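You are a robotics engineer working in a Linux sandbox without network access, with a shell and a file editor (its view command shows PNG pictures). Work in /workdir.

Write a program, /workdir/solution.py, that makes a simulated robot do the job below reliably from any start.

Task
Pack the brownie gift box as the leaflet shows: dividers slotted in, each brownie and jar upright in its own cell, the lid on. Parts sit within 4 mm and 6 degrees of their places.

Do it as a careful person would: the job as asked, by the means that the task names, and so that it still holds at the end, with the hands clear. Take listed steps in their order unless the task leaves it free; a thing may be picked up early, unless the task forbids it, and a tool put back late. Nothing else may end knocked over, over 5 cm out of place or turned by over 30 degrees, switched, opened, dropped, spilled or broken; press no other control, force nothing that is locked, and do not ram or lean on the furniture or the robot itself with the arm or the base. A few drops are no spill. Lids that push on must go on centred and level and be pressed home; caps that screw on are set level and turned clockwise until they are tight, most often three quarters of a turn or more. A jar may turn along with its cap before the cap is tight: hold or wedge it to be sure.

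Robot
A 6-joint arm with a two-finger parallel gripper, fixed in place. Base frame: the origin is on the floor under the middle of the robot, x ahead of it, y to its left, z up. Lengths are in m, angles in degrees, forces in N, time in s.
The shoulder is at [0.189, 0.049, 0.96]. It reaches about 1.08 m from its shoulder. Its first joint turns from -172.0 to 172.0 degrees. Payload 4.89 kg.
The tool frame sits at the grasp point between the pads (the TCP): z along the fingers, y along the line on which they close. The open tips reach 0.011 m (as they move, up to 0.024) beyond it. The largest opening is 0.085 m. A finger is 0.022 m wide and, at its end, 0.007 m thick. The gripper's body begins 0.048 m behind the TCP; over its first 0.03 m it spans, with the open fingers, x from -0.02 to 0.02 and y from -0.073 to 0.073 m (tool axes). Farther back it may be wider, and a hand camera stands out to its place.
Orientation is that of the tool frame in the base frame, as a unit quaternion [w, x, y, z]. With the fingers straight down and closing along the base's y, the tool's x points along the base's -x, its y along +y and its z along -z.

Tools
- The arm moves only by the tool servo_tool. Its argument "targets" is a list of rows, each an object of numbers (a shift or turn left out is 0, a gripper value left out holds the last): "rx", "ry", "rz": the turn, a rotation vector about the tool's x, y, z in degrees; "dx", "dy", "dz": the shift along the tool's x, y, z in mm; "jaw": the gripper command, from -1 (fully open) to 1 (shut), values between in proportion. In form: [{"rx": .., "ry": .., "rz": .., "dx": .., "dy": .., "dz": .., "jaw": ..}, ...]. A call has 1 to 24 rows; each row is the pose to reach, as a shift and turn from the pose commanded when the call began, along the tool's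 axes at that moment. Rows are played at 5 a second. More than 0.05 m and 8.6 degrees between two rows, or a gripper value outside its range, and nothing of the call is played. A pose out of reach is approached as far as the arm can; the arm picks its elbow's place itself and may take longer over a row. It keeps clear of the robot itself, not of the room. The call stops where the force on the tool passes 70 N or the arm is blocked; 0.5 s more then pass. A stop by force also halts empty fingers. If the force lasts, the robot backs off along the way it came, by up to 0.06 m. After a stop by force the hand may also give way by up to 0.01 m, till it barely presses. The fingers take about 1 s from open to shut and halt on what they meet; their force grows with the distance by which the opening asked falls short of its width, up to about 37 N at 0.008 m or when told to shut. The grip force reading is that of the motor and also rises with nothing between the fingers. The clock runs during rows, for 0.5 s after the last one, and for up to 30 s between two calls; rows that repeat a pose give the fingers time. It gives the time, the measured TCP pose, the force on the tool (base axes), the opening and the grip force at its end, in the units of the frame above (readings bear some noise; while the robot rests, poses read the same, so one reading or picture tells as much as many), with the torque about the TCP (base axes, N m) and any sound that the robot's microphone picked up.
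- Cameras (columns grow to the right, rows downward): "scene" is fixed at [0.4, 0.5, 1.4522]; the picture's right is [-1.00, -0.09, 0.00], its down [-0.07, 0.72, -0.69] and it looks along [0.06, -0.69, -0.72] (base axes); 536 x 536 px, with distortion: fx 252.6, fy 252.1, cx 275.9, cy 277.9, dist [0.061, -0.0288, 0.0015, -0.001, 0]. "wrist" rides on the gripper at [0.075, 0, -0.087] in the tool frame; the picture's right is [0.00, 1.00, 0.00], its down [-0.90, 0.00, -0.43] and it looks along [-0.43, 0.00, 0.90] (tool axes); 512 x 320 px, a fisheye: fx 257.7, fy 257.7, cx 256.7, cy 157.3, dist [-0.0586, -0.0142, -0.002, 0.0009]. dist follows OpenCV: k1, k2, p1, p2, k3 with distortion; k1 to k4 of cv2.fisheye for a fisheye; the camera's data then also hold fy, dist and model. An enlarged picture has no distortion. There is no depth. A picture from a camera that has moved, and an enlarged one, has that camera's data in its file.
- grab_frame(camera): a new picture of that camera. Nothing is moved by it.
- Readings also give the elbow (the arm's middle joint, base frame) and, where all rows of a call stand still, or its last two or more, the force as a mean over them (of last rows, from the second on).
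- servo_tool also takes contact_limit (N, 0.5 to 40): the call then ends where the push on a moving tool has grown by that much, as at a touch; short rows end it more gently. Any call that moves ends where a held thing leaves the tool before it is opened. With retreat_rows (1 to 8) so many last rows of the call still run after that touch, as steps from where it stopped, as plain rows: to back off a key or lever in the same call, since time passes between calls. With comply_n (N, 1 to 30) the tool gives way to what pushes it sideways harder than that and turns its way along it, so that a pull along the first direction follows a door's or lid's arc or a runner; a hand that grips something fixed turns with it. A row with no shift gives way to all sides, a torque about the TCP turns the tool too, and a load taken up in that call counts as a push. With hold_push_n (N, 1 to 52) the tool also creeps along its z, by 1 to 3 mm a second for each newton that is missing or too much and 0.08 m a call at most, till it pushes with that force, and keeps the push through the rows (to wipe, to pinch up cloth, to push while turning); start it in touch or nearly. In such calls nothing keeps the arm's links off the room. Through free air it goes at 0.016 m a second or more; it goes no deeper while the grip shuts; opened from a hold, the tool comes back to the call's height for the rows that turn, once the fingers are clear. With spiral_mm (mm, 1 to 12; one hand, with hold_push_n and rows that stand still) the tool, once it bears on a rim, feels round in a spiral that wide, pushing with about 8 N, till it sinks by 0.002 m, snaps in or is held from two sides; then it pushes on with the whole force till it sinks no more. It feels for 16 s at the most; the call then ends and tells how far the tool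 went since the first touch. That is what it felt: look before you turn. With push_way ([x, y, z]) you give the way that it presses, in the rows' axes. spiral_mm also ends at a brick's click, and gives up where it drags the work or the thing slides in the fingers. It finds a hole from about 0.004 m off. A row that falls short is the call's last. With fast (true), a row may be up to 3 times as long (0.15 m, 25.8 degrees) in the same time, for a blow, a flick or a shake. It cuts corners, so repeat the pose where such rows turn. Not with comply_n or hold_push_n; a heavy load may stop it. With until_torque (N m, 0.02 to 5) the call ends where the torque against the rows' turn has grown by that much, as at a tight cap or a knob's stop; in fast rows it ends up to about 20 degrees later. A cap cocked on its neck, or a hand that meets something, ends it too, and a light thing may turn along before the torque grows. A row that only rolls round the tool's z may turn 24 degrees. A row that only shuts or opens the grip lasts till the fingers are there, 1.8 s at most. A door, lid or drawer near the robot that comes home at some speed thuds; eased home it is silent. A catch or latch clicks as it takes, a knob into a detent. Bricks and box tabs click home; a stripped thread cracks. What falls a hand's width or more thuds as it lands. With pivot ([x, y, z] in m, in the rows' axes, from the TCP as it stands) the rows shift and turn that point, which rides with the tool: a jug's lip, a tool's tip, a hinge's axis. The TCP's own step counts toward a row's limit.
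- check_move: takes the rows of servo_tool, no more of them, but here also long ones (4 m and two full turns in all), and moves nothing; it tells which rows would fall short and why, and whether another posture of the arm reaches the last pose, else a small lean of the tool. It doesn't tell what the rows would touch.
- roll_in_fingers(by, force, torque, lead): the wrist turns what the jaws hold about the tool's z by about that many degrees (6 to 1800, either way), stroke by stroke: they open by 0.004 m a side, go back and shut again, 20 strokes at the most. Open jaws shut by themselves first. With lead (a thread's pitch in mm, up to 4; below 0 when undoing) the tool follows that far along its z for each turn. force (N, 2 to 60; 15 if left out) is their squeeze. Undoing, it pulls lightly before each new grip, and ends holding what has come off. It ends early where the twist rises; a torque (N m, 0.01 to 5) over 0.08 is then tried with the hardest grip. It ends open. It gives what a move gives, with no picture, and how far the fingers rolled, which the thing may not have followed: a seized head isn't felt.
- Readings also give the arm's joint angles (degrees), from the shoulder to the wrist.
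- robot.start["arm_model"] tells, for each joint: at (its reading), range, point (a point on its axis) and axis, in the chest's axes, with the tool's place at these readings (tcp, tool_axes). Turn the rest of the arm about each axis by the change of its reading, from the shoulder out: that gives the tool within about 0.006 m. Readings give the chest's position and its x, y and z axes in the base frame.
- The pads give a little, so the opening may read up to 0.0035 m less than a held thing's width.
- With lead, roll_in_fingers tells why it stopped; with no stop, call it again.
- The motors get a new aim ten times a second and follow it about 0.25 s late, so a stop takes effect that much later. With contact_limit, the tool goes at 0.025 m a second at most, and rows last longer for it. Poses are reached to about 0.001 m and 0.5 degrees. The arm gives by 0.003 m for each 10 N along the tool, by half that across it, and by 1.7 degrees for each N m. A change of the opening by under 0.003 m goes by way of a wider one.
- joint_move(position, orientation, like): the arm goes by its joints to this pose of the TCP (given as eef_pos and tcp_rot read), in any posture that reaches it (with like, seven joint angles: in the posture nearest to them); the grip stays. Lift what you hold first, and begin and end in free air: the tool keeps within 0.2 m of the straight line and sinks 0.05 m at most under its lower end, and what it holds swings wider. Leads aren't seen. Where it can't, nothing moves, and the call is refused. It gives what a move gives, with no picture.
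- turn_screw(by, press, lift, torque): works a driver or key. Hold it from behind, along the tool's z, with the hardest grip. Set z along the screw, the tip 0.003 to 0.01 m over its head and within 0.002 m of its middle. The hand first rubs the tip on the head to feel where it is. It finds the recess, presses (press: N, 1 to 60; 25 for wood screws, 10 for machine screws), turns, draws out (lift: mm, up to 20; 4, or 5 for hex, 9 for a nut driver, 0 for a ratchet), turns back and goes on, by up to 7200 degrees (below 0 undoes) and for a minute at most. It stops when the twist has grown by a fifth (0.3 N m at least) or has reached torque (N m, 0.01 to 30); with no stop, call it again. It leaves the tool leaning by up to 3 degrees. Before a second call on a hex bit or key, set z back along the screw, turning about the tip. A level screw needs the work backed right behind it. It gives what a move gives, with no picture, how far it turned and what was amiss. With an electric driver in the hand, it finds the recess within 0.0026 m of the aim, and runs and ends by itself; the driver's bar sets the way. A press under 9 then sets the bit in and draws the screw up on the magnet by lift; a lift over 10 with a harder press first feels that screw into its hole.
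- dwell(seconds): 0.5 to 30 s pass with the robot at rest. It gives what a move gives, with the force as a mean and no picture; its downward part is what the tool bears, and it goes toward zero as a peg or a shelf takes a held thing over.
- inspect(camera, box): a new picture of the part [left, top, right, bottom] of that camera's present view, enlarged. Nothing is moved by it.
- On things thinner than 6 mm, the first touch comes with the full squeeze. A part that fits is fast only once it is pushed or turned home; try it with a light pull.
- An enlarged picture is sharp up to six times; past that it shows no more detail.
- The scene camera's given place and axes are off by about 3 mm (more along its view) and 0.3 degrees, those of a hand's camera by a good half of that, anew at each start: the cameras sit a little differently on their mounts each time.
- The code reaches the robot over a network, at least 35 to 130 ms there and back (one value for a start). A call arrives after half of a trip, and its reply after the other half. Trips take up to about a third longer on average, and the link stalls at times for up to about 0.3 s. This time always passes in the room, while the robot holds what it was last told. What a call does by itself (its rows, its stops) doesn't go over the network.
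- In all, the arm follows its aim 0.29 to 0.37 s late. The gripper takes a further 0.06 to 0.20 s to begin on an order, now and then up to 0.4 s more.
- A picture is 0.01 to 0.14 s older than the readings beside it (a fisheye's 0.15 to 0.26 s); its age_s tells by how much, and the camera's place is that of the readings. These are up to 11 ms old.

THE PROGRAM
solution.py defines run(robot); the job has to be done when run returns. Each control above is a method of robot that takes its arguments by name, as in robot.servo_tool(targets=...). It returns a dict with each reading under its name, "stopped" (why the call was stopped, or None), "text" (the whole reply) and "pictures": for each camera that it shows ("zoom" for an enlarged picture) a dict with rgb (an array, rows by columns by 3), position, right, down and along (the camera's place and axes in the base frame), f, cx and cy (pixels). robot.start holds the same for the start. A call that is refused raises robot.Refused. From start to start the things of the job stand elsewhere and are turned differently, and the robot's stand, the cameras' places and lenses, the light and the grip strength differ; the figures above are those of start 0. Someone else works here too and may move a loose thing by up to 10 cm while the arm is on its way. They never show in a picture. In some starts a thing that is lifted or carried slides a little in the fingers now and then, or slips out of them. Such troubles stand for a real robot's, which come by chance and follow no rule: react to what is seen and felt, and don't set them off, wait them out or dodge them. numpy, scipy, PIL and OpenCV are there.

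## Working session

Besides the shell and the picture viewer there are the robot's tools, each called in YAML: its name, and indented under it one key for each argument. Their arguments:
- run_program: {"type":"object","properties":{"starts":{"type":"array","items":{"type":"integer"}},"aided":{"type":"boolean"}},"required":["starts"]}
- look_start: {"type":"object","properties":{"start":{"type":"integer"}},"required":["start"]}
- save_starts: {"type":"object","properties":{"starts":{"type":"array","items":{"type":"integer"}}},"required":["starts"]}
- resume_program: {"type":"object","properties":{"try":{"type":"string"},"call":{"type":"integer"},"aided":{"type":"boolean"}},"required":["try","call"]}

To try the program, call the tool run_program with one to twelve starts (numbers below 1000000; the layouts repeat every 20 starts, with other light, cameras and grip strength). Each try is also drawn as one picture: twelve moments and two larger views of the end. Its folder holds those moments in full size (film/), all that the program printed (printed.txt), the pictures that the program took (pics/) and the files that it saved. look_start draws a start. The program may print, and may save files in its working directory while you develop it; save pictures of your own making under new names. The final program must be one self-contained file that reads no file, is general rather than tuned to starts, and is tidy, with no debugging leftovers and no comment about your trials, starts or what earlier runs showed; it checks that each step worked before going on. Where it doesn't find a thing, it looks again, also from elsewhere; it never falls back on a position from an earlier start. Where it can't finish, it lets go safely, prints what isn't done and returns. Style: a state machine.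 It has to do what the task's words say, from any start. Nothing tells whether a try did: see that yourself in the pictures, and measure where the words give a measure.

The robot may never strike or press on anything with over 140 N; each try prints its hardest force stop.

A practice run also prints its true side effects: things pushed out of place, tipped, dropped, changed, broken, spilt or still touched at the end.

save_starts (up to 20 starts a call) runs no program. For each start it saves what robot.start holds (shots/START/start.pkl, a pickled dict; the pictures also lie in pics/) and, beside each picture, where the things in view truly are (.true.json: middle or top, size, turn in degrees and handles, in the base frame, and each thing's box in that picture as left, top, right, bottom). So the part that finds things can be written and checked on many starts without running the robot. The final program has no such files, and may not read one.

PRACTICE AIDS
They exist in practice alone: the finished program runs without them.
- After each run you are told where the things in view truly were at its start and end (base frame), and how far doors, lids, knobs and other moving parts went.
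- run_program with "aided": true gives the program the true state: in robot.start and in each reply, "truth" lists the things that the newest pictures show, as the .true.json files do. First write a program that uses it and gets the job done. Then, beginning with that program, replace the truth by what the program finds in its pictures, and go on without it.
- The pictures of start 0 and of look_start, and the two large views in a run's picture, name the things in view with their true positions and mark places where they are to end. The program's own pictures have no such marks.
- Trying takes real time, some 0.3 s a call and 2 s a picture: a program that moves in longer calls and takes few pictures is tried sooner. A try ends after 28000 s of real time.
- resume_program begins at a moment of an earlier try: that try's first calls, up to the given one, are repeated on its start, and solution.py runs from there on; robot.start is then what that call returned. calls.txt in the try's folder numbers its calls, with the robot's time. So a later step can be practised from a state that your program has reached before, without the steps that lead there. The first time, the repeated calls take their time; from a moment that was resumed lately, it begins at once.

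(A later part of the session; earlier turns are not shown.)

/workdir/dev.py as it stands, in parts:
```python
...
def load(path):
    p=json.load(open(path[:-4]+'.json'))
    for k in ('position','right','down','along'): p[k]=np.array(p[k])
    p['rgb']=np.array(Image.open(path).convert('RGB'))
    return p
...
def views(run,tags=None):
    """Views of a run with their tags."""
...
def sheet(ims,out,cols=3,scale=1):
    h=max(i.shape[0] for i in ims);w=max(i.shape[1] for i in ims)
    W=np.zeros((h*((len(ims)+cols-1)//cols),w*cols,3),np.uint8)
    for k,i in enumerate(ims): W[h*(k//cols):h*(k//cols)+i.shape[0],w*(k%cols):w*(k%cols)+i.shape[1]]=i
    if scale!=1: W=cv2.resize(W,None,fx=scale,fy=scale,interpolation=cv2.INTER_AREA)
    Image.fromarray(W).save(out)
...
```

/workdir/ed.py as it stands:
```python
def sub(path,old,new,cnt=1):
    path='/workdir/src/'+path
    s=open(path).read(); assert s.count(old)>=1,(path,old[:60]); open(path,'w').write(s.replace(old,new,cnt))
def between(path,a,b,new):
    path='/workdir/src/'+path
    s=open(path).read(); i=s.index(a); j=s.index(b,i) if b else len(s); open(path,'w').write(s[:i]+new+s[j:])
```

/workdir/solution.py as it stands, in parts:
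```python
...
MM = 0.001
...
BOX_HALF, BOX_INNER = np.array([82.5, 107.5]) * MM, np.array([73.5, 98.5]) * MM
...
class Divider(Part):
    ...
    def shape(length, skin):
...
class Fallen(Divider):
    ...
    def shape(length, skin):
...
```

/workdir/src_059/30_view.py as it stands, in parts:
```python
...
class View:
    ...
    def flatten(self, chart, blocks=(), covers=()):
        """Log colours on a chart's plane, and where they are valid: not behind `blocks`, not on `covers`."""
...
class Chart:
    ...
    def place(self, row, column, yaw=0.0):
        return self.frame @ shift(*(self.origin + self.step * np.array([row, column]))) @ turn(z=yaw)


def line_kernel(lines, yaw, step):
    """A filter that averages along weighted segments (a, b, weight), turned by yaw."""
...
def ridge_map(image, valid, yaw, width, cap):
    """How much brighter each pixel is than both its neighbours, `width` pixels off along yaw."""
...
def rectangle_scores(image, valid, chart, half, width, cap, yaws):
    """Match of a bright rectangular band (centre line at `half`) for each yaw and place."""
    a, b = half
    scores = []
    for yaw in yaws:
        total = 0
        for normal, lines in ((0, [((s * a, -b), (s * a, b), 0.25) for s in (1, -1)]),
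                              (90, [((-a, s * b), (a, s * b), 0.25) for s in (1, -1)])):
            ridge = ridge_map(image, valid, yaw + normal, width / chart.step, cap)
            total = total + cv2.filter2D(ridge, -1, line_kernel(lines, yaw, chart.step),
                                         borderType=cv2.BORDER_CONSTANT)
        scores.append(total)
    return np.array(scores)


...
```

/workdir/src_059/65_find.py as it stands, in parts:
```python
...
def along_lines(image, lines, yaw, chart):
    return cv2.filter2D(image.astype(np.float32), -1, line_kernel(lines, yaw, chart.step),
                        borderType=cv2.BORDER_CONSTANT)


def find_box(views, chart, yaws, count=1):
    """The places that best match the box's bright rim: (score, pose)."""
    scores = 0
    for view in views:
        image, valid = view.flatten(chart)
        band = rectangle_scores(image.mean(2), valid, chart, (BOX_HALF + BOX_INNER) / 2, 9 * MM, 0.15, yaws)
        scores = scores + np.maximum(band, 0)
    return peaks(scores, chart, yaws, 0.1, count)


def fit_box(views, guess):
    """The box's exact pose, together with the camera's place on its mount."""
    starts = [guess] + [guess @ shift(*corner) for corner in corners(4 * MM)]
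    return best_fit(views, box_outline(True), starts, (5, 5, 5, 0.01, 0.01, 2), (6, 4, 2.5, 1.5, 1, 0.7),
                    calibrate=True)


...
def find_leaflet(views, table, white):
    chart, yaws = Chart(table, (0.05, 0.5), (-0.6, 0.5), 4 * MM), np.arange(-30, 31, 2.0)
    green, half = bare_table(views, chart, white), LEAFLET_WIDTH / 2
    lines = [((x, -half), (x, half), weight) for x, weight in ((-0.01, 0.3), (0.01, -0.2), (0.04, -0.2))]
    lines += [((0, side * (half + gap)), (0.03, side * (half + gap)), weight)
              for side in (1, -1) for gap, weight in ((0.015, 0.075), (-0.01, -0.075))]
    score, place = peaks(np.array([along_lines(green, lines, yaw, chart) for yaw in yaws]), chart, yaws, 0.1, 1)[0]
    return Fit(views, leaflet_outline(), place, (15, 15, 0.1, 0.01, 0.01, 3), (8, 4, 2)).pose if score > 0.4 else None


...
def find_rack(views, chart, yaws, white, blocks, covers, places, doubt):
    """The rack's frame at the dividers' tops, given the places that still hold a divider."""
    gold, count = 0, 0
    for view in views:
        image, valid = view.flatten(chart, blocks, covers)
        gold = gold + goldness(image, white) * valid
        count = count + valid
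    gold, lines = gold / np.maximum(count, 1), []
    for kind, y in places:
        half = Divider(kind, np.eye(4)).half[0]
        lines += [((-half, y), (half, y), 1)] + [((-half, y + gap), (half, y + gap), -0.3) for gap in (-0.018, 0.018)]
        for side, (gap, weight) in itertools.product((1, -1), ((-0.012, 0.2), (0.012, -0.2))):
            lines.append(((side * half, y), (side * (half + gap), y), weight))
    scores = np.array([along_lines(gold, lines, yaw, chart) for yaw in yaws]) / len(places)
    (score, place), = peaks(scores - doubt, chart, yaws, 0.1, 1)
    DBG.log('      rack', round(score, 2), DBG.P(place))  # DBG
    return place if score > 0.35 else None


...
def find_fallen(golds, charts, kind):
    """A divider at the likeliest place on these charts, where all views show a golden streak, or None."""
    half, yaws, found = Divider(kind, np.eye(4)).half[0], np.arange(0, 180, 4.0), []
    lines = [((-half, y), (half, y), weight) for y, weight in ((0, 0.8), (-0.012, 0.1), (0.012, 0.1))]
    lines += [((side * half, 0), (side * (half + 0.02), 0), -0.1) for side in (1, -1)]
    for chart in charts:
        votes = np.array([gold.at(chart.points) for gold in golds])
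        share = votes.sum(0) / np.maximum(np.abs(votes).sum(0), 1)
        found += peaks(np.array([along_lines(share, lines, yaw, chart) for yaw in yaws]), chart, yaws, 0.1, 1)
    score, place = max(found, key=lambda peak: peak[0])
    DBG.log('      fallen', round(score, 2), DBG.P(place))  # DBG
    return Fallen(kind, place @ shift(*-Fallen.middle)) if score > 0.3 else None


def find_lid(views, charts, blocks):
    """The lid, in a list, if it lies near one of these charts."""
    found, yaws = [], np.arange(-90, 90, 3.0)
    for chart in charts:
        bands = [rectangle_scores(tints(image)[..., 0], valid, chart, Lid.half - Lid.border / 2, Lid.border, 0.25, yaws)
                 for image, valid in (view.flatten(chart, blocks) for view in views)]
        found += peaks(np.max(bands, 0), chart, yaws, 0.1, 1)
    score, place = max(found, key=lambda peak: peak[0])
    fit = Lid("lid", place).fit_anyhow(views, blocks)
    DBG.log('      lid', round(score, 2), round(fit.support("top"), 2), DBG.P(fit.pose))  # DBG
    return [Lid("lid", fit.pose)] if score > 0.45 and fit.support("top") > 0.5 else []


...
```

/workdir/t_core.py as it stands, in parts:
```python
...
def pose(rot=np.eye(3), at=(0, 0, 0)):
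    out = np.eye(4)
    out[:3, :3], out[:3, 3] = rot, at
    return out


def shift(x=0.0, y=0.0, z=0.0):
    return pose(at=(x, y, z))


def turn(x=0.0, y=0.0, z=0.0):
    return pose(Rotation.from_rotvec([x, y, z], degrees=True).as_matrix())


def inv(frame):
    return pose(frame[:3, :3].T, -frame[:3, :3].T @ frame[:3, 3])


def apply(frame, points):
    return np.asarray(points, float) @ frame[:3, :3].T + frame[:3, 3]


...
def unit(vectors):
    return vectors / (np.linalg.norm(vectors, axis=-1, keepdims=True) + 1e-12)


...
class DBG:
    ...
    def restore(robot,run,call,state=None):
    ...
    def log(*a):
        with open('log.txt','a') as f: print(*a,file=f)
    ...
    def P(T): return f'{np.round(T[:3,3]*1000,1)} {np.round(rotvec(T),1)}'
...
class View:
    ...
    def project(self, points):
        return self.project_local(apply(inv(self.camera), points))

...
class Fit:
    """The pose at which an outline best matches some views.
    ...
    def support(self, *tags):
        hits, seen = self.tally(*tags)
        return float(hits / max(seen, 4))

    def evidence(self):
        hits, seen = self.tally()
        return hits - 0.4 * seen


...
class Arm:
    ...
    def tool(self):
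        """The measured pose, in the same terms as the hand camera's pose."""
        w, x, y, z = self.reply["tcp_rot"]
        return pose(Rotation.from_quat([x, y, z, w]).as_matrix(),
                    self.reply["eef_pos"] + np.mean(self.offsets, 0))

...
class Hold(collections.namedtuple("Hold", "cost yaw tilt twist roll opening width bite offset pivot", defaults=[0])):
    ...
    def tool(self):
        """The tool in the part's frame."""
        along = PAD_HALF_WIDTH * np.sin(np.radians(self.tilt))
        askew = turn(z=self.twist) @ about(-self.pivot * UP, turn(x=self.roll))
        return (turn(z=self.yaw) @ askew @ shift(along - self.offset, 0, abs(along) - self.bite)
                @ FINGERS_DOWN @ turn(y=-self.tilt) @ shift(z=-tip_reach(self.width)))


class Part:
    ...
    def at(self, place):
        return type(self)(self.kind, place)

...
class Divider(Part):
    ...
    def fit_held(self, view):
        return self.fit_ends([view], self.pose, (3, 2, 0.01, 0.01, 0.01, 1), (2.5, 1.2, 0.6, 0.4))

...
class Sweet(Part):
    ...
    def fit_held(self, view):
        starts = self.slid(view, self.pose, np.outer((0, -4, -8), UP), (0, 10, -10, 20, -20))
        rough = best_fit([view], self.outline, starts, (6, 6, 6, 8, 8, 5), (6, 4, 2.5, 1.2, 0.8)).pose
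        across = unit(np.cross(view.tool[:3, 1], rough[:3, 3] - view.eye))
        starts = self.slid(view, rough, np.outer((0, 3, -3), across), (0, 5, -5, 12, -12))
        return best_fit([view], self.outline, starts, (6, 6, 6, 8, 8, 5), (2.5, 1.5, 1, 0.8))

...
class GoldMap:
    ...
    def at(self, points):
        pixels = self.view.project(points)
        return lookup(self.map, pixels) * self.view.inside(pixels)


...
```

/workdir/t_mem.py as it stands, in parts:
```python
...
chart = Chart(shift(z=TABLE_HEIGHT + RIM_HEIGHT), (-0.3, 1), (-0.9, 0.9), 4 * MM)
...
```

```bash
cd /workdir; python - <<'E'
from ed import sub,between
between('30_view.py','''    """Match of a bright rectangular band''',None,'''    """For one yaw after the other, the match of a bright rectangular band (centre line at `half`) at each place."""
    a, b = half
    for yaw in yaws:
        total = 0
        for normal, lines in ((0, [((s * a, -b), (s * a, b), 0.25) for s in (1, -1)]),
                              (90, [((-a, s * b), (a, s * b), 0.25) for s in (1, -1)])):
            ridge = ridge_map(image, valid, yaw + normal, width / chart.step, cap)
            total = total + cv2.filter2D(ridge, -1, line_kernel(lines, yaw, chart.step),
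                                         borderType=cv2.BORDER_CONSTANT)
        yield total


def peaks(scores, chart, yaws, spacing, count):
    """The best places in a series of score maps, one for each yaw, as (score, pose)."""
    best, best_yaw, found = np.full(chart.points.shape[:2], -9.0), 0, []
    for yaw, score in zip(yaws, scores):
        best, best_yaw = np.maximum(score, best), np.where(score > best, yaw, best_yaw)
    for _ in range(count):
        row, column = np.unravel_index(best.argmax(), best.shape)
        found.append((float(best[row, column]), chart.place(row, column, best_yaw[row, column])))
        cv2.circle(best, (int(column), int(row)), int(spacing / chart.step), -9.0, -1)
    return found
''')
between('65_find.py','''    scores = 0
    for view in views:
        image, valid = view.flatten(chart)
        band = rect''','''

def fit_box''','''    bands = [rectangle_scores(image.mean(2), valid, chart, (BOX_HALF + BOX_INNER) / 2, 9 * MM, 0.15, yaws)
             for image, valid in (view.flatten(chart) for view in views)]
    return peaks((np.maximum(band, 0).sum(0) for band in zip(*bands)), chart, yaws, 0.1, count)
''')
sub('65_find.py','''    score, place = peaks(np.array([along_lines(green, lines, yaw, chart) for yaw in yaws]), chart, yaws, 0.1, 1)[0]''',
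'''    (score, place), = peaks((along_lines(green, lines, yaw, chart) for yaw in yaws), chart, yaws, 0.1, 1)''')
sub('65_find.py','''    scores = np.array([along_lines(gold, lines, yaw, chart) for yaw in yaws]) / len(places)
    (score, place), = peaks(scores - doubt, chart, yaws, 0.1, 1)''','''    scores = (along_lines(gold, lines, yaw, chart) / len(places) - doubt for yaw in yaws)
    (score, place), = peaks(scores, chart, yaws, 0.1, 1)''')
sub('65_find.py','''peaks(np.array([along_lines(share, lines, yaw, chart) for yaw in yaws]), chart''','''peaks((along_lines(share, lines, yaw, chart) for yaw in yaws), chart''')
sub('65_find.py','''peaks(np.max(bands, 0), chart''','''peaks((np.max(band, 0) for band in zip(*bands)), chart''')
E
./build.sh; cp final_059.py solution.py; python t_mem.py 063_start131
```

```text
import 82
loaded 135 (512, 512, 3)
find_box peak MB 23 rss 165 3.8 s
[(1.0734, '[ 608. -192.  786.] [0. 0. 0.]'), (0.5076, '[ 552. -400.  786.] [0. 0. 0.]')]
fix peak MB 31 rss 175 0.6 s
rack peak MB 37 rss 184 5.4 s
lid peak MB 40 rss 186 27.5 s
sweets peak MB 91 rss 246 23.8 s
strays peak MB 20 rss 246 0.7 s
bare peak MB 9 rss 246 0.1 s
fallen peak MB 45 rss 246 2.1 s
[555.2 151.6 759.1] [  0.   0. 172.]
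anyhow peak MB 41 rss 246 1.1 s
toppled peak MB 39 rss 246 7.5 s
4608 18 82.06952 [ 959.8 -285.3  867. ] [-2.  30.   7.4]
```

```bash
cd /workdir; show(){ echo "=== $1 $2"; grep -n -B${3:-9} -A${4:-0} "SETBACK $2" runs/063_start$1/log.txt | cut -c1-210; }; show 133 792.1 12; show 140 417.8 12; show 134 162.7 4; show 134 261.1 4; show 134 325.8 4; show 134 331.0 4 12; show 141 809.2 4; show 141 814.0 4 14; show 142 824.8 10
```

```text
=== 133 792.1
649-      plan toffee 20.5 (1.0, 270.0, 10.0, 0.0, 0.0, 0.055, 0.041, 0.012, 0.0, 0.0)
650-      plan toffee 12.8 (0.0, 270.0, 0.0, 0.0, 0.0, 0.055, 0.041, 0.012, 0.0, 0.0)
651-      plan toffee 25.9 (0.0, 270.0, 0.0, 0.0, 0.0, 0.055, 0.041, 0.012, 0.0, 0.0)
652-      route 20 1
653-    t786.2 n10 [ 442.2 -183.2  851.3] err[0.5 0.7 1.1] F[-0.14, -0.1, 0.12] T[0.01, 0.0, 0.02] w55.2 g0.0    
654-    view 84 locate
655-      remeasure toffee 0.99 1.0 [ 1.9 -0.2  0.2] [-0.2  3.6  0. ] z -0.0 lean 0.2
656-grasp toffee #470
657-      plan toffee 20.6 (0.0, 270.0, 0.0, 0.0, 0.0, 0.055, 0.041, 0.012, 0.0, 0.0)
658-      route 20 1
659-    t790.2 n6 [ 441.4 -181.6  806.3] err[-0.8 -0.2  0.8] F[-0.06, -0.02, 0.26] T[-0.03, 0.01, 0.02] w55.2 g0.0    
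660-    t792.1 n3 [ 441.2 -182.   789.7] err[-1.  -0.6  9.2] F[1.0, 1.6, 1.7] T[-0.04, 0.03, -0.05] w55.6 g0.1 {'contact_limit': 6}  stopped in row 1: the force on the tool changed by as much as was asked; the 
661:SETBACK 792.1 grasp toffee a move was cut short stopped in row 1: the force on [-168.  -90.   50.]
=== 140 417.8
377-    view 47 record_box
378-locate jar #264
379-      plan jar 25.2 (0.0, 0.0, 0.0, 0.0, 0.0, 0.053, 0.039, 0.012, 0.0, 0.0)
380-      route 20 1
381-    t411.8 n11 [ 388.  -162.1  856.1] err[ 0.4  0.3 -0.2] F[0.0, -0.13, 0.19] T[0.02, 0.04, -0.01] w53.1 g0.1    
382-    view 48 locate
383-      remeasure jar 0.99 0.75 [ 0.8  0.9 -1.5] [ 0.2  0.5 -0. ] z -0.0 lean 0.2
384-grasp jar #268
385-      plan jar 24.0 (0.0, 0.0, 0.0, 0.0, 0.0, 0.053, 0.039, 0.012, 0.0, 0.0)
386-      route 20 1
387-    t415.6 n6 [ 388.3 -162.4  809.4] err[-0.3 -0.9 -0.4] F[-0.04, -0.06, -0.63] T[0.0, -0.03, 0.03] w53.1 g0.1    
388-    t417.8 n3 [ 387.7 -161.3  788.2] err[-0.9  0.2  3.4] F[-0.92, -0.6, 6.4] T[0.06, -0.05, -0.01] w53.5 g0.0 {'contact_limit': 6}  stopped in row 3: the force on the tool changed by as much as was asked; t
389:SETBACK 417.8 grasp jar a move was cut short stopped in row 3: the force on [-173. -120.   48.]
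=== 134 162.7
163-    t162.7 n10 [ 584.2 -128.9  851.3] err[-0.5 -0.8 -0.5] F[0.16, -0.34, 0.04] T[-0.04, -0.01, 0.0] w3.0 g26.7    
164-align short #111
165-    view 23 align
166-      held 0.7 0.91 [-7.   0.1 -0. ] [ 0.   0.  -0.5]
167:SETBACK 162.7 align short the part is not seen in the fingers None [ 24.  12. 112.]
=== 134 261.1
251-    t261.1 n8 [585.2 -78.5 852.6] err[ 0.6 -1.6  1.2] F[0.16, -0.16, 0.1] T[0.02, 0.04, -0.02] w2.9 g27.3    
252-align short #168
253-    view 30 align
254-      held 0.69 0.78 [-0.   0.2 -0. ] [-0.   0.  -0.5]
255:SETBACK 261.1 align short the part is not seen in the fingers None [ 25.  61. 113.]
=== 134 325.8
310-    t325.8 n13 [ 559.9 -113.9  856.1] err[-0.8 -0.3  0.5] F[-0.11, 0.29, -0.55] T[-0.03, -0.03, 0.01] w38.0 g8.1    
311-align jar #207
312-    view 35 align
313-      held 0.68 0.0 [ 0.1 -0.4  0.8] [ 0.1 -0.4 -0. ]
314:SETBACK 325.8 align jar the part is not seen in the fingers None [ -0.  25. 117.]
=== 134 331.0
320-    t331.0 n3 [ 560.9 -114.4  855.8] err[ 0.2 -0.8  0.2] F[0.26, -0.39, -0.43] T[-0.03, -0.02, -0.01] w38.0 g8.2    
321-align jar #211
322-    view 36 align
323-      held 0.69 0.0 [0.3 0.  1. ] [-0.  -0.5  0.1]
324:SETBACK 331.0 align jar the part is not seen in the fingers None [  1.  24. 116.]
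325-recover jar #212
326-set_aside jar #212
327-put_back jar #213
328-    t334.3 n3 [ 560.9 -114.4  856. ] err[ 0.2 -0.8  0.3] F[-0.02, 0.05, -0.62] T[0.02, 0.01, -0.02] w38.0 g7.9    
329-      route 20 1
330-    t339.4 n17 [626.4  70.3 854.4] err[-0.4  0.1 -0.3] F[-0.01, 0.13, -0.58] T[0.0, -0.02, -0.03] w38.0 g8.7    
331-    t344.1 n19 [627.2  69.2 783.8] err[ 0.4 -1.   2.1] F[-1.5, 0.14, 1.08] T[0.01, -0.01, 0.02] w38.0 g7.7 {'contact_limit': 3}  stopped in row 19: the force on the tool changed by as much as was asked; the
332-    t346.1 n3 [627.2  69.2 783.8] err[0. 0. 0.] F[-0.04, 0.0, 0.09] T[-0.01, 0.02, -0.03] w53.5 g0.1    
333-    t348.7 n8 [626.2  69.3 855.8] err[-1.   0.1  0.3] F[-0.37, -0.02, 0.13] T[-0.03, 0.01, 0.0] w53.5 g0.2    
334-search jar #219
335-      route 20 1
336-    t352.9 n11 [612.5  57.2 942.3] err[ 0.4 -0.6 -0.4] F[0.19, -0.06, -0.12] T[0.0, 0.02, -0.02] w85.0 g0.0    
=== 141 809.2
722-    t809.2 n10 [ 757.8 -214.4  853.1] err[ 0.3 -0.4  0.8] F[0.14, 0.07, -0.46] T[0.03, 0.01, -0.01] w41.3 g10.4    
723-align blondie #519
724-    view 94 align
725-      held 0.66 0.0 [ 1.5 -0.2 -4.5] [10.4 -5.5  6.8]
726:SETBACK 809.2 align blondie the part is not seen in the fingers None [ 47. -75. 113.]
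=== 141 814.0
732-    t814.0 n3 [ 757.6 -214.3  851.8] err[ 0.1 -0.3 -0.5] F[0.07, -0.05, -0.54] T[-0.01, 0.0, 0.02] w41.3 g9.9    
733-align blondie #523
734-    view 95 align
735-      held 0.64 0.0 [ 1.8  0.1 -3.8] [ 3.5 -7.1  2.2]
736:SETBACK 814.0 align blondie the part is not seen in the fingers None [ 47. -75. 112.]
737-recover blondie #524
738-set_aside blondie #524
739-put_back blondie #525
740-    t817.3 n3 [ 757.7 -214.5  856. ] err[ 0.2 -0.4  0.2] F[-0.02, 0.16, -0.66] T[-0.01, 0.01, 0.01] w41.3 g10.1    
741-      route 20 1
742-    t822.0 n16 [ 534.9 -368.1  849.8] err[-0.2  0.1 -1.5] F[-0.25, 0.04, -0.48] T[-0.04, 0.0, -0.03] w41.3 g10.4    
743-    t826.3 n19 [ 534.9 -367.6  784.2] err[-0.2  0.6  5.9] F[0.7, 0.2, -0.1] T[-0.01, -0.01, -0.01] w41.0 g10.0 {'contact_limit': 3}  stopped in row 17: the force on the tool changed by as much as was asked;
744-    t828.4 n3 [ 535.  -367.7  783.9] err[ 0.1 -0.1 -0.3] F[-0.18, 0.05, 0.04] T[0.0, 0.0, -0.04] w55.6 g0.1    
745-    t831.2 n8 [ 535.  -367.4  855.7] err[ 0.1  0.2 -0.1] F[-0.02, 0.26, 0.17] T[0.02, -0.04, -0.03] w55.6 g0.1    
746-search blondie #531
747-      route 20 1
748-    t835.7 n11 [ 521.  -378.2  941.7] err[ 0.3 -0.6 -1.4] F[-0.05, -0.3, 0.15] T[0.0, 0.01, -0.01] w85.4 g0.1    
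749-    view 96 search
750-      shape 0.91 blondie [ 0.536 -0.349  0.769] 0.96 0.95
=== 142 824.8
765-      route 20 1
766-    t814.6 n13 [844.1 243.5 856.5] err[-1.8  0.5  0.1] F[0.29, 0.75, -0.11] T[-0.02, -0.01, -0.02] w34.6 g0.1    
767-    view 102 locate
768-      remeasure lid 0.88 0.0 [-0.5  0.2 -0.1] [0.2 0.1 0.1] z -0.0001 lean 0.2
769-grasp lid #545
770-      plan lid 23.3 (0.0, 0.0, 0.0, 0.0, 0.0, 0.034, 0.018, -0.004, 0.0, 0.0)
771-      route 20 1
772-    t820.0 n6 [845.2 243.9 811.8] err[-0.6  0.5  0.5] F[-0.14, 0.24, 0.11] T[0.05, 0.03, 0.01] w34.6 g0.0    
773-    t822.6 n3 [846.  244.8 786.2] err[ 0.2  1.4 -0.1] F[-0.18, -0.17, 0.02] T[0.01, -0.02, -0.02] w34.6 g0.1 {'contact_limit': 6}   
774-    t824.8 n3 [846.  244.8 786.3] err[ 0.2  1.  -0. ] F[-0.06, -0.05, 0.16] T[0.02, -0.01, 0.0] w0.1 g22.5    
775:SETBACK 824.8 grasp lid the fingers did not close on the part None [233. 337.  47.]
```

```bash
cd /workdir; for r in runs/063_*; do echo $r $(grep ' held ' $r/log.txt | grep -v SETB| grep '^      held' | awk '{print $2}' | tr '\n' ' '); done; cat /tmp/c.py; cat src/40_fit.py; python - <<'E'
import dev,numpy as np
ims=[v.rgb for v in dev.views('runs/063_start134',(23,30,35,36))]+[v.rgb for v in dev.views('runs/063_start141',(94,95))]
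dev.sheet(ims,'v/a.png',3,1)
E
```

```text
runs/063_start131 0.9 0.94 0.86 0.87 0.85 0.78 0.96 0.97 1.0 1.0 1.0 1.0 0.98 0.96 0.97 0.91 0.93 0.84
runs/063_start132 0.95 0.94 0.96 0.89 0.91 0.9 0.89 0.82 1.0 1.0 0.97 0.99 0.99 1.0 0.96 1.0 0.94 0.93 0.8
runs/063_start133 0.94 0.94 0.93 0.84 0.83 0.88 0.77 0.91 0.93 0.97 1.0 1.0 0.96 0.96 1.0 0.9 0.92 0.96 0.84
runs/063_start134 0.8 0.76 0.7 0.74 0.75 0.69 0.72 0.68 0.69 0.83 0.79 0.96 0.98 0.96 0.99 0.98 0.95 0.96 0.99 0.91 0.87 0.84
runs/063_start135
runs/063_start136
runs/063_start138
runs/063_start139 0.78 0.87 0.81 0.8 0.8 0.75 0.89 1.0 0.96 0.93 0.88 0.98 0.97 0.95 0.97 0.9 0.76 0.85
runs/063_start140 0.98 0.97 0.96 0.9 0.87 0.86 0.87 1.0 1.0 0.99 0.99 1.0 1.0 1.0 1.0 0.95 0.95 0.85
runs/063_start141 0.96 0.96 0.89 0.91 0.88 0.76 0.84 1.0 0.96 0.96 0.97 0.99 0.96 0.99 0.97 0.99 0.66 0.64 0.9 0.91 0.86
runs/063_start142 0.94 0.94 0.82 0.82 0.82 0.78 0.88 0.97 1.0 0.96 0.95 0.97 0.99 0.99 1.0 0.9 0.9 0.82
runs/063_start144 0.96 0.97 0.86 0.89 0.88 0.78 0.9 1.0 1.0 0.96 0.99 0.99 0.98 1.0 0.95 0.99 0.86 0.88 0.81
import sys; sys.path.insert(0,'/workdir')
from dev import *
run=sys.argv[1]; ims=[]
for n in sys.argv[2:]:
    p=glob.glob(f'runs/{run}/pics/{int(n):03d}_*.png')[0]
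    im=cv2.resize(np.array(Image.open(p).convert('RGB')),(330,330),interpolation=cv2.INTER_AREA); cv2.putText(im,n,(5,22),0,.8,(255,0,0),2); ims.append(im)
sheet(ims,'v/a.png',5,1)

# ---------------------------------------------------------------- fitting edges

class Outline:
    """Sample points on the edges of a model, in the model's frame."""

    def __init__(self):
        self.points, self.along, self.out, self.faces, self.backs = (np.zeros((0, 3)) for _ in range(5))
        self.sign, self.radius, self.tag = np.zeros(0), np.zeros(0), np.zeros(0, "U12")

    def line(self, a, b, count, out, sign=0, tag="", face=(0, 0, 0), back=(0, 0, 0), radius=0.0):
        """Adds an edge. With sign 1 the picture darkens toward `out`, with -1 it brightens.
        It counts only while `face` is turned to the camera and `back` away from it.
        A rounded edge is seen `radius` outside of the line from a to b."""
        a, b = np.asarray(a, float), np.asarray(b, float)
        self.points = np.vstack([self.points, a + (np.arange(count)[:, None] + 0.5) / count * (b - a)])
        for name, value in dict(along=unit(b - a), out=out, faces=face, backs=back).items():
            setattr(self, name, np.vstack([getattr(self, name), np.tile(value, (count, 1))]))
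        for name, value in dict(sign=sign, radius=radius, tag=tag).items():
            setattr(self, name, np.append(getattr(self, name), [value] * count))
        return self

    def rectangle(self, half, z, count, sign=0, tag=""):
        for out, along in SIDES:
            middle, end = out * (*half, 0) + (0, 0, z), along * (np.array([*half, 0]) - 1.5 * MM)
            self.line(middle - end, middle + end, count, out, sign, tag)
        return self

    def silhouette(self, a, b, count, normals, radius, tag):
        """Adds the edge between two faces, for the views in which it bounds the solid."""
        for face, back in (normals, normals[::-1]):
            self.line(a, b, count, face + back, tag == "seam" and back[2] < 0, tag, face, back, radius)

    def slab(self, half, top, foot, radius, tags):
        """Adds a box with rounded edges; `tags` name its upper, upright and lower edges."""
        core = np.array([*half, 0]) - radius * np.array([1, 1, 0])
        high, low = (top - radius) * UP, (foot + radius) * UP
        for out, along in SIDES:
            middle, end = out * core, along * (core - MM)
            for tag, level, normal in ((tags[0], high, UP), (tags[2], low, -UP)):
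                if tag:
                    self.silhouette(middle + level - end, middle + level + end, 8, (out, normal), radius, tag)
            if tags[1]:
                side = np.cross(UP, out)
                corner = (out + side) * core
                self.silhouette(corner + high, corner + low, 4, (out, side), radius, tags[1])
        return self

    def ring(self, reach, z, tag, normal=None, radius=0.0, sign=0):
        """Adds a circle about z: a border drawn on a round side, or its edge with an end face."""
        for angle in range(0, 360, 15):
            out, along = turn(z=angle)[:3, :2].T
            if normal is None:
                spot = out * reach + UP * z
                self.line(spot - along * MM, spot + along * MM, 1, UP, sign, tag, out)
            else:
                spot = out * (reach - radius) + UP * z - normal * radius
                self.silhouette(spot - along * MM, spot + along * MM, 1, (out, normal), radius, tag)
        return self

    def turned_to(self, eye):
        """Which points count from this place of the camera."""
        ray = unit(eye - self.points)
        return (((self.faces * ray).sum(-1) > 0.08) | ~self.faces.any(1)) & ((self.backs * ray).sum(-1) <= 0.08)

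    def trace(self, view, frames):
        """For one pose or a stack of them: the points' pixels, the outward normals there, pixels
        to the metre, and which points count."""
        local = inv(view.camera) @ frames
        rot, at = np.swapaxes(local[..., :3, :3], -1, -2), local[..., None, :3, 3]
        points = self.points @ rot + at
        pixels = view.project_local(points)
        normal = unit(view.project_local(points + MM * self.along @ rot) - pixels)[..., ::-1] * [1, -1]
        outward = ((view.project_local(points + MM * self.out @ rot) - pixels) * normal).sum(-1, keepdims=True)
        eye = -at @ local[..., :3, :3]
        return pixels, np.where(outward < 0, -normal, normal), view.focal[0] / points[..., 2], self.turned_to(eye)

    def scan(self, view, frames, width):
        """A quick score for each of many poses: how well the outline lies on edges, give or take `width`."""
        pixels, normal, scale, counted = self.trace(view, np.array(frames))
        soft = cv2.GaussianBlur(view.colour, (0, 0), 0.5 * width * np.median(scale))
        inner, outer = (lookup(soft, pixels + ((self.radius + step) * scale)[..., None] * normal)
                        for step in (-width, width))
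        contrast = np.sqrt(np.square(inner - outer).mean(-1)) / ((inner + outer).mean(-1) / 2 + 20)
        counted &= view.inside(pixels) & (lookup(view.free_mask(), pixels) > 0)
        return (counted * (np.tanh(contrast / 0.2) * (self.sign * (inner - outer).mean(-1) >= 0) - 0.5)).sum(1)


class Matches:
    """Where the edges of an outline at a given pose are found in one view."""

    def __init__(self, view, outline, frame, reach, blocks):
        pixels, normal, scale, counted = outline.trace(view, frame)
        surface = apply(frame, outline.points + outline.radius[:, None] * unit(outline.out))
        index = np.flatnonzero(counted)[view.sees(surface[counted], blocks)]
        self.view, self.outline, self.seen = view, outline, index
        pixels, normal, scale = pixels[index], normal[index], scale[index]
        contrast = offset = np.zeros(len(index))
        if len(index):
            contrast, offset = self.search(pixels + (outline.radius[index] * scale)[:, None] * normal, normal,
                                           np.maximum(reach * scale, 2.0), outline.sign[index])
        found = contrast > 0
        self.index, self.points, self.contrast = index[found], outline.points[index[found]], contrast[found]
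        self.normal, self.scale = normal[found], scale[found]
        self.pixels = (pixels + offset[:, None] * normal)[found]

    def search(self, pixels, normal, reach, sign):
        """The strongest near edge across each point: its contrast (0 for none) and its offset."""
        step = max(0.5, reach.mean() / 10)
        steps = step * np.arange(-np.ceil(reach.max() / step) - 3, np.ceil(reach.max() / step) + 4)
        lines, tangent = pixels[:, None] + steps[:, None] * normal[:, None], normal[:, ::-1] * [1, -1]
        profile = sum(self.view.sample(lines + k * tangent[:, None]) for k in (-1.5, 0, 1.5)) / 3
        before, after = profile[:, :-4] + profile[:, 1:-3], profile[:, 3:-1] + profile[:, 4:]
        steps = steps[2:-2]
        strength = np.sqrt(((before - after) ** 2).mean(-1)) * (sign[:, None] * (before - after).mean(-1) >= 0)
        contrast = strength / ((before + after).mean(-1) / 2 + 40)
        crest = (strength[:, 1:-1] >= strength[:, :-2]) & (strength[:, 1:-1] > strength[:, 2:])
        nearness = np.abs(steps[1:-1]) / reach[:, None]
        merit = np.sqrt(contrast[:, 1:-1]) * crest * (nearness <= 1) * (1 - 0.5 * nearness ** 2)
        rows, best = np.arange(len(pixels)), merit.argmax(1) + 1
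        left, mid, right = (strength[rows, best + k] for k in (-1, 0, 1))
        fine = 0.5 * (left - right) / np.minimum(left - 2 * mid + right, -1e-6)
        return contrast[rows, best] * (merit.max(1) > 0) * (mid > 8), steps[best] + step * np.clip(fine, -1, 1)

    def misses(self, frame, correction=None):
        """Signed distances, in metres, from the model's edges to the found ones."""
        camera = self.view.camera if correction is None else self.view.given @ correction
        pixels = self.view.project_local(apply(inv(camera) @ frame, self.points))
        return ((self.pixels - pixels) * self.normal).sum(1) / self.scale


def nudge(change):
    return shift(*change[:3] * MM) @ turn(*change[3:6])


class Fit:
    """The pose at which an outline best matches some views.

    `spread` is how far the pose may be from `start`: x, y, z in mm and turns in degrees.
    `reaches` are the search widths of the successive rounds, in mm. With `calibrate`, the
    hand camera's place on its mount is solved for as well.
    """

    def __init__(self, views, outline, start, spread, reaches, blocks=(), calibrate=False):
        spread = np.array([*spread, *([2, 2, 2, 0.3, 0.3, 0.3] if calibrate else [])], float)
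        state = np.zeros(len(spread))

        def misses(trial):
            correction = nudge(trial[6:] * spread[6:]) if calibrate else None
            frame = start @ nudge(trial[:6] * spread[:6])
            return np.concatenate([m.misses(frame, correction) for m in self.matches]) / MM

        self.pose = start
        for reach in reaches:
            self.matches = [Matches(view, outline, self.pose, reach * MM, blocks) for view in views]
            for _ in range(4):
                miss = misses(state)
                slope = np.array([misses(state + 1e-3 * e) - miss for e in np.eye(len(state))]).T * 1e3
                width = 0.3 * reach
                weight = 1 / (1 + (miss / width) ** 2) ** 2 / width ** 2
                normal = slope.T * weight @ slope + np.eye(len(state))
                state -= np.linalg.solve(normal, slope.T * weight @ miss + state)
            self.pose = start @ nudge(state[:6] * spread[:6])
            if calibrate:
                self.correction = nudge(state[6:] * spread[6:])
                views = [view.corrected(self.correction) for view in views]

    def tally(self, *tags):
        """Of the visible edge points (with these tags): how many lie on a clear edge, and their number."""
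        hits = seen = 0
        for match in self.matches:
            wanted = np.isin(match.outline.tag, tags) | (not tags)
            near = np.abs(match.misses(self.pose)) < np.maximum(0.4 * MM, 0.9 / match.scale)
            hits += np.tanh(match.contrast[near & wanted[match.index]] / 0.1).sum()
            seen += wanted[match.seen].sum()
        return hits, seen

    def support(self, *tags):
        hits, seen = self.tally(*tags)
        return float(hits / max(seen, 4))

    def evidence(self):
        hits, seen = self.tally()
        return hits - 0.4 * seen


def best_fit(views, outline, starts, *settings, **options):
    return max((Fit(views, outline, start, *settings, **options) for start in starts), key=Fit.evidence)
```

View /workdir/v/a.png

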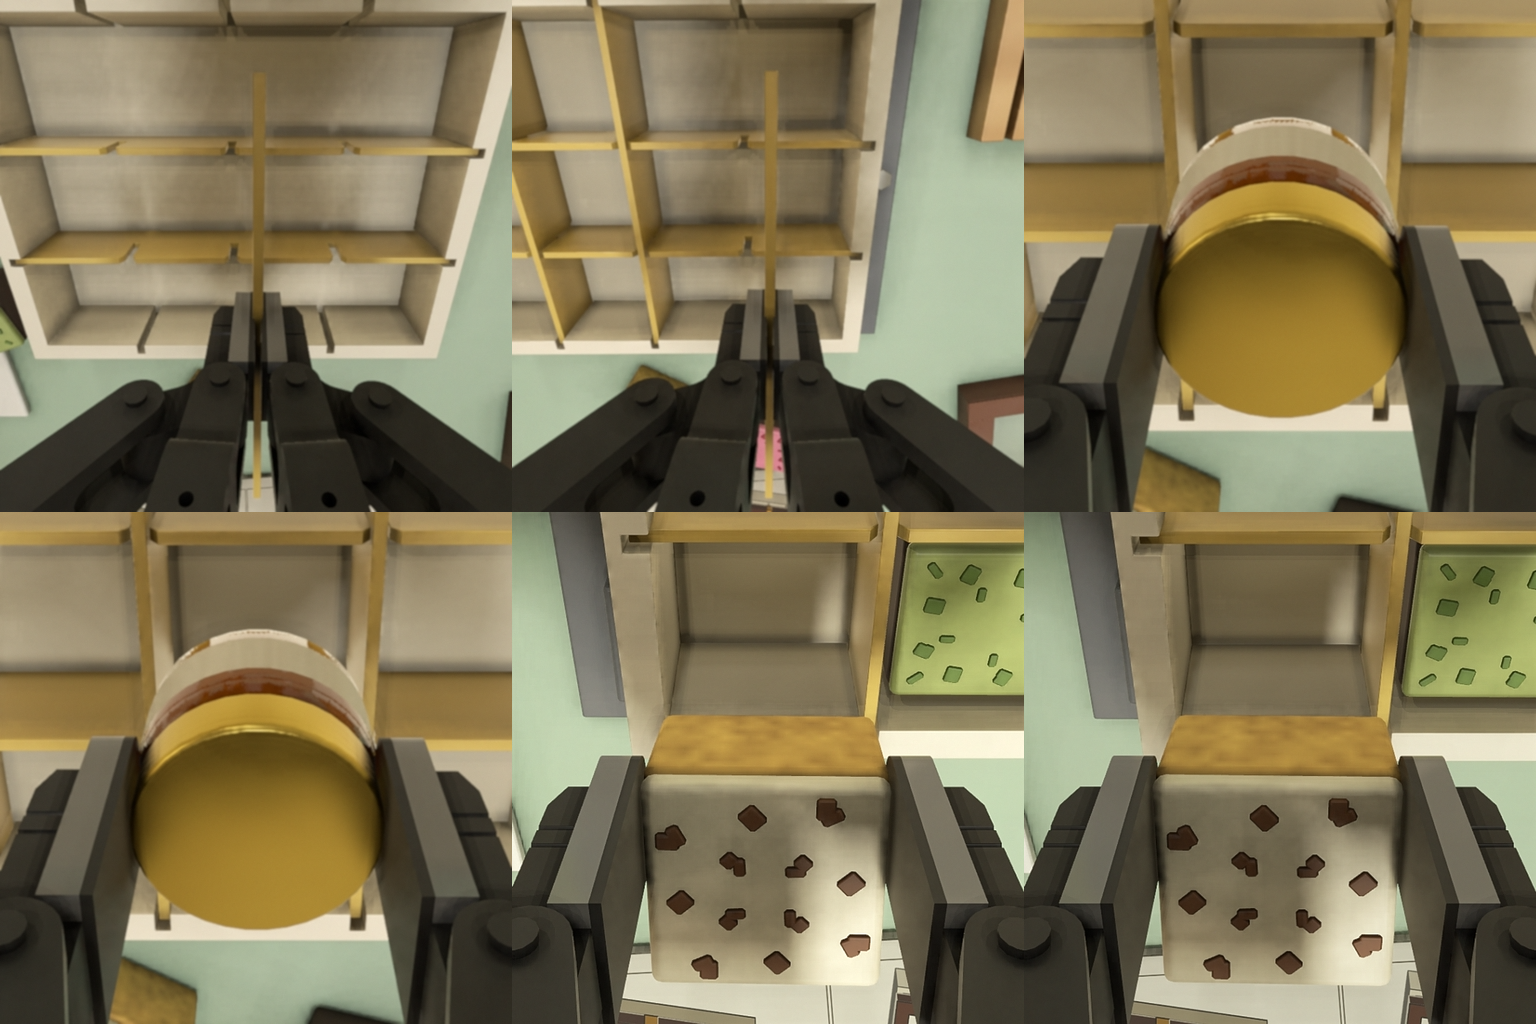

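```bash
cd /workdir; python - <<'E'
import re,glob,numpy as np
rows=[]
for f in sorted(glob.glob('runs/0[3-6]*/log.txt')):
    L=open(f).read().split('\n'); kind=None
    for i,l in enumerate(L):
        if l.startswith('align '): kind=l.split()[1]
        if l.startswith('      held'):
            v=[float(x) for x in re.findall(r'-?\d+\.?\d*',l)]
            nxt=next((x for x in L[i+1:i+14] if x.startswith('SETBACK') or x.startswith('release')),'')
            rows.append((f.split('/')[1],kind,v,nxt[:70]))
print(len(rows))
for r,k,v,n in rows:
    if v[0]<0.74: print(r,k,v,n)
for k in ('long','short','jar','toffee','blondie','lid'):
    s=np.array([v[0] for r,kk,v,n in rows if kk==k]); print(k,len(s),np.percentile(s,[1,5,25,50]))
E
grep -n "class Divider" -A62 src/60_parts.py
```

```text
456
045_start104 jar [0.73, 0.0, -0.9, -0.0, 1.3, 1.2, -0.4, -0.2] release jar #183
045_start96 jar [0.69, 0.0, -0.2, 0.3, 0.9, -0.4, 1.2, -0.0] SETBACK 303.9 align jar the part is not seen in the fingers None [ -0.
052_start106 toffee [0.65, 0.0, 10.4, 0.7, -12.5, 0.1, -7.3, -0.2] SETBACK 447.9 align toffee the part is not seen in the fingers None [ 
052_start106 toffee [0.61, 0.0, 7.7, -0.3, -11.6, 1.9, -11.5, 0.5] SETBACK 451.2 align toffee the part is not seen in the fingers None [ 
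052_start106 toffee [0.63, 0.0, 8.3, 0.5, -4.0, 0.2, -3.9, 0.4] SETBACK 474.2 align toffee the part is not seen in the fingers None [ 
052_start106 toffee [0.59, 0.0, 5.0, -0.1, -0.1, 1.8, -0.1, 0.9] SETBACK 498.3 align toffee the part is not seen in the fingers None [ 
060_start120 jar [0.73, 0.0, -0.4, 0.4, 0.7, 0.2, -0.2, -0.0] release jar #193
063_start134 short [0.7, 0.91, -7.0, 0.1, -0.0, 0.0, 0.0, -0.5] SETBACK 162.7 align short the part is not seen in the fingers None [ 2
063_start134 short [0.69, 0.78, -0.0, 0.2, -0.0, -0.0, 0.0, -0.5] SETBACK 261.1 align short the part is not seen in the fingers None [ 2
063_start134 short [0.72, 0.98, 0.6, -0.0, -0.0, -0.0, -0.0, -0.6] release short #184
063_start134 jar [0.68, 0.0, 0.1, -0.4, 0.8, 0.1, -0.4, -0.0] SETBACK 325.8 align jar the part is not seen in the fingers None [ -0.
063_start134 jar [0.69, 0.0, 0.3, 0.0, 1.0, -0.0, -0.5, 0.1] SETBACK 331.0 align jar the part is not seen in the fingers None [  1.
063_start141 blondie [0.66, 0.0, 1.5, -0.2, -4.5, 10.4, -5.5, 6.8] SETBACK 809.2 align blondie the part is not seen in the fingers None [
063_start141 blondie [0.64, 0.0, 1.8, 0.1, -3.8, 3.5, -7.1, 2.2] SETBACK 814.0 align blondie the part is not seen in the fingers None [
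long 65 [0.7728 0.808  0.88   0.93  ]
short 84 [0.6983 0.7415 0.82   0.85  ]
jar 53 [0.6852 0.714  0.77   0.84  ]
toffee 98 [0.6094 0.8785 0.96   0.99  ]
blondie 47 [0.6492 0.781  0.885  0.91  ]
lid 22 [0.7621 0.7715 0.82   0.83  ]
109:class Divider(Part):
110-    height, press, slack = 35 * MM, 12, 16 * MM
111-
112-    def __init__(self, kind, place):
113-        self.half = np.array([103 if kind == "long" else 78, 1.5]) * MM
114-        self.outline = self.shape(*self.half)
115-        super().__init__(kind, place)
116-
117-    @staticmethod
118-    @functools.cache
119-    def shape(length, skin):
120-        outline = Outline()
121-        for side in (1, -1):
122-            for start in np.arange(-2, 2) * PITCH:
123-                a, b = np.clip([start + 6 * MM, start + PITCH - 6 * MM], 9 * MM - length, length - 9 * MM)
124-                outline.line((a, side * skin, 0), (b, side * skin, 0), 8, (0, side, 0), tag="top")
125-            for end in (length, -length):
126-                outline.line((0.92 * end, side * skin, 0), (end, side * skin, 0), 3, (0, side, 0), tag="tip")
127-            outline.line((side * length, -skin / 2, 0), (side * length, skin / 2, 0), 4, (side, 0, 0),
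128-                         tag="end", face=(side, 0, 1))
129-        return outline
130-
131-    def holds(self):
132-        offset = PITCH / 2 if self.kind == "long" else 0
133-        return [Hold(0, yaw, 0, 0, 0, 16 * MM, 3 * MM, 18 * MM, offset) for yaw in self.turns]
134-
135-    def shown_by(self, fit, views, white):
136-        return fit.support("top") > 0.35 and golden(views, self.at(fit.pose).top(), white) > 0.6
137-
138-    def fit_ends(self, views, start, spread, reaches, blocks=()):
139-        """Slides the outline along the divider until it ends where the divider does."""
140-        fits = {x: Fit(views, self.outline, start @ shift(x * MM), spread, reaches, blocks) for x in range(-12, 13, 4)}
141-        return fits[max(fits, key=lambda x: sum(map(fits[x].support, ("top", "tip", "end"))) - abs(x) / 60)]
142-
143-    def fit_standing(self, views, blocks):
144-        starts = [self.pose @ shift(y=y * MM) @ turn(z=yaw) for y in range(-9, 10) for yaw in np.linspace(-5, 5, 21)]
145-        rough = starts[np.argmax(sum(self.outline.scan(view, starts, MM) for view in views))]
146-        return self.fit_ends(views, rough, (4, 1, 0.3, 0.01, 0.01, 0.5), (1.5, 1.2, 0.8), blocks)
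147-
148-    def fit_held(self, view):
149-        return self.fit_ends([view], self.pose, (3, 2, 0.01, 0.01, 0.01, 1), (2.5, 1.2, 0.6, 0.4))
150-
151-    def fit_seated(self, view, blocks):
152-        starts = [self.pose @ shift(y=y * MM) for y in (0, 1, -1)]
153-        return best_fit([view], self.outline, starts, (1, 1, 0.01, 0.01, 0.01, 1), (1.5, 1, 0.7), blocks)
154-
155-
156-class Fallen(Divider):
157-    """A divider that has been dropped and rests in any attitude."""
158-
159-    middle = -Divider.height / 2 * UP
160-
161-    @staticmethod
162-    @functools.cache
163-    def shape(length, skin):
164-        outline, down = Outline(), -Divider.height * UP
165-        x, y, _ = np.eye(3)
166-        notches, span = ((-1, 0, 1), (0.1, 0.45)) if length > BOX_HALF[0] else ((-0.5, 0.5), (0.55, 0.9))
167-        for face, side in itertools.product((y, -y), (1, -1)):
168-            end, edge = face * skin + side * length * x, face * skin + (side < 0) * down
169-            outline.silhouette(end, end + down, 10, (face, side * x), 0, "end")
170-            outline.silhouette(edge - length * x, edge + length * x, 24, (face, side * UP), 0, "side")
171-            for notch in notches:
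```

```bash
cd /workdir; cat > t_bl2.py <<'E'
from t_core import *
import dev,pickle
DBG.log=staticmethod(lambda *a:None); DBG.save=staticmethod(lambda *a:None)
p,_=DBG.restore(None,'063_start141',519,'align')
v,=dev.views('runs/063_start141',(94,))
part=p.load.at(v.tool@p.load.pose)
ims=[]
def draw(fit):
    im=cv2.resize(v.rgb,None,fx=1.5,fy=1.5)
    m=fit.matches[0]; px=v.project(apply(fit.pose,m.outline.points[m.seen]+m.outline.radius[m.seen,None]*unit(m.outline.out[m.seen])))
    for q in px: cv2.circle(im,tuple((q*1.5).astype(int)),2,(255,0,0),-1)
    print(round(fit.support(),2),[round(fit.support(t),2) for t in('top','seam','side')],round(fit.evidence(),1),DBG.P(inv(part.pose)@fit.pose)); ims.append(im)
draw(part.fit_held(v))
fits=[Fit([v],part.outline,part.pose@shift(x*MM,0,z*MM)@turn(y=t),(6,6,6,8,8,5),(2.5,1.5,1,.8)) for x in(-3,0,3) for z in(-9,-6,-3,0,3) for t in(-10,-5,0,5,10)]
fits.sort(key=lambda f:-f.evidence()); draw(fits[0])
dev.sheet(ims,'v/a.png',2,1)
E
python t_bl2.py; grep -n "def slid" -A12 src/60_parts.py
```

```text
0.56 [0.58, 1.0, 0.34] 5.4 [ 4.5 -0.9 -3.2] [ 2.4 25.1  2.5]
0.57 [0.37, 0.76, 0.61] 5.9 [-1.6  1.4  0.4] [-1.3 -7.  -1.1]
103:    def slid(self, view, frame, slides, swings):
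104-        """Poses that the part may have slid to between the fingers."""
105-        return [shift(*slide * MM) @ about(frame[:3, 3], turn(*view.tool[:3, 1] * swing)) @ frame
106-                for slide in slides for swing in swings]
107-
108-
109-class Divider(Part):
110-    height, press, slack = 35 * MM, 12, 16 * MM
111-
112-    def __init__(self, kind, place):
113-        self.half = np.array([103 if kind == "long" else 78, 1.5]) * MM
114-        self.outline = self.shape(*self.half)
115-        super().__init__(kind, place)
```

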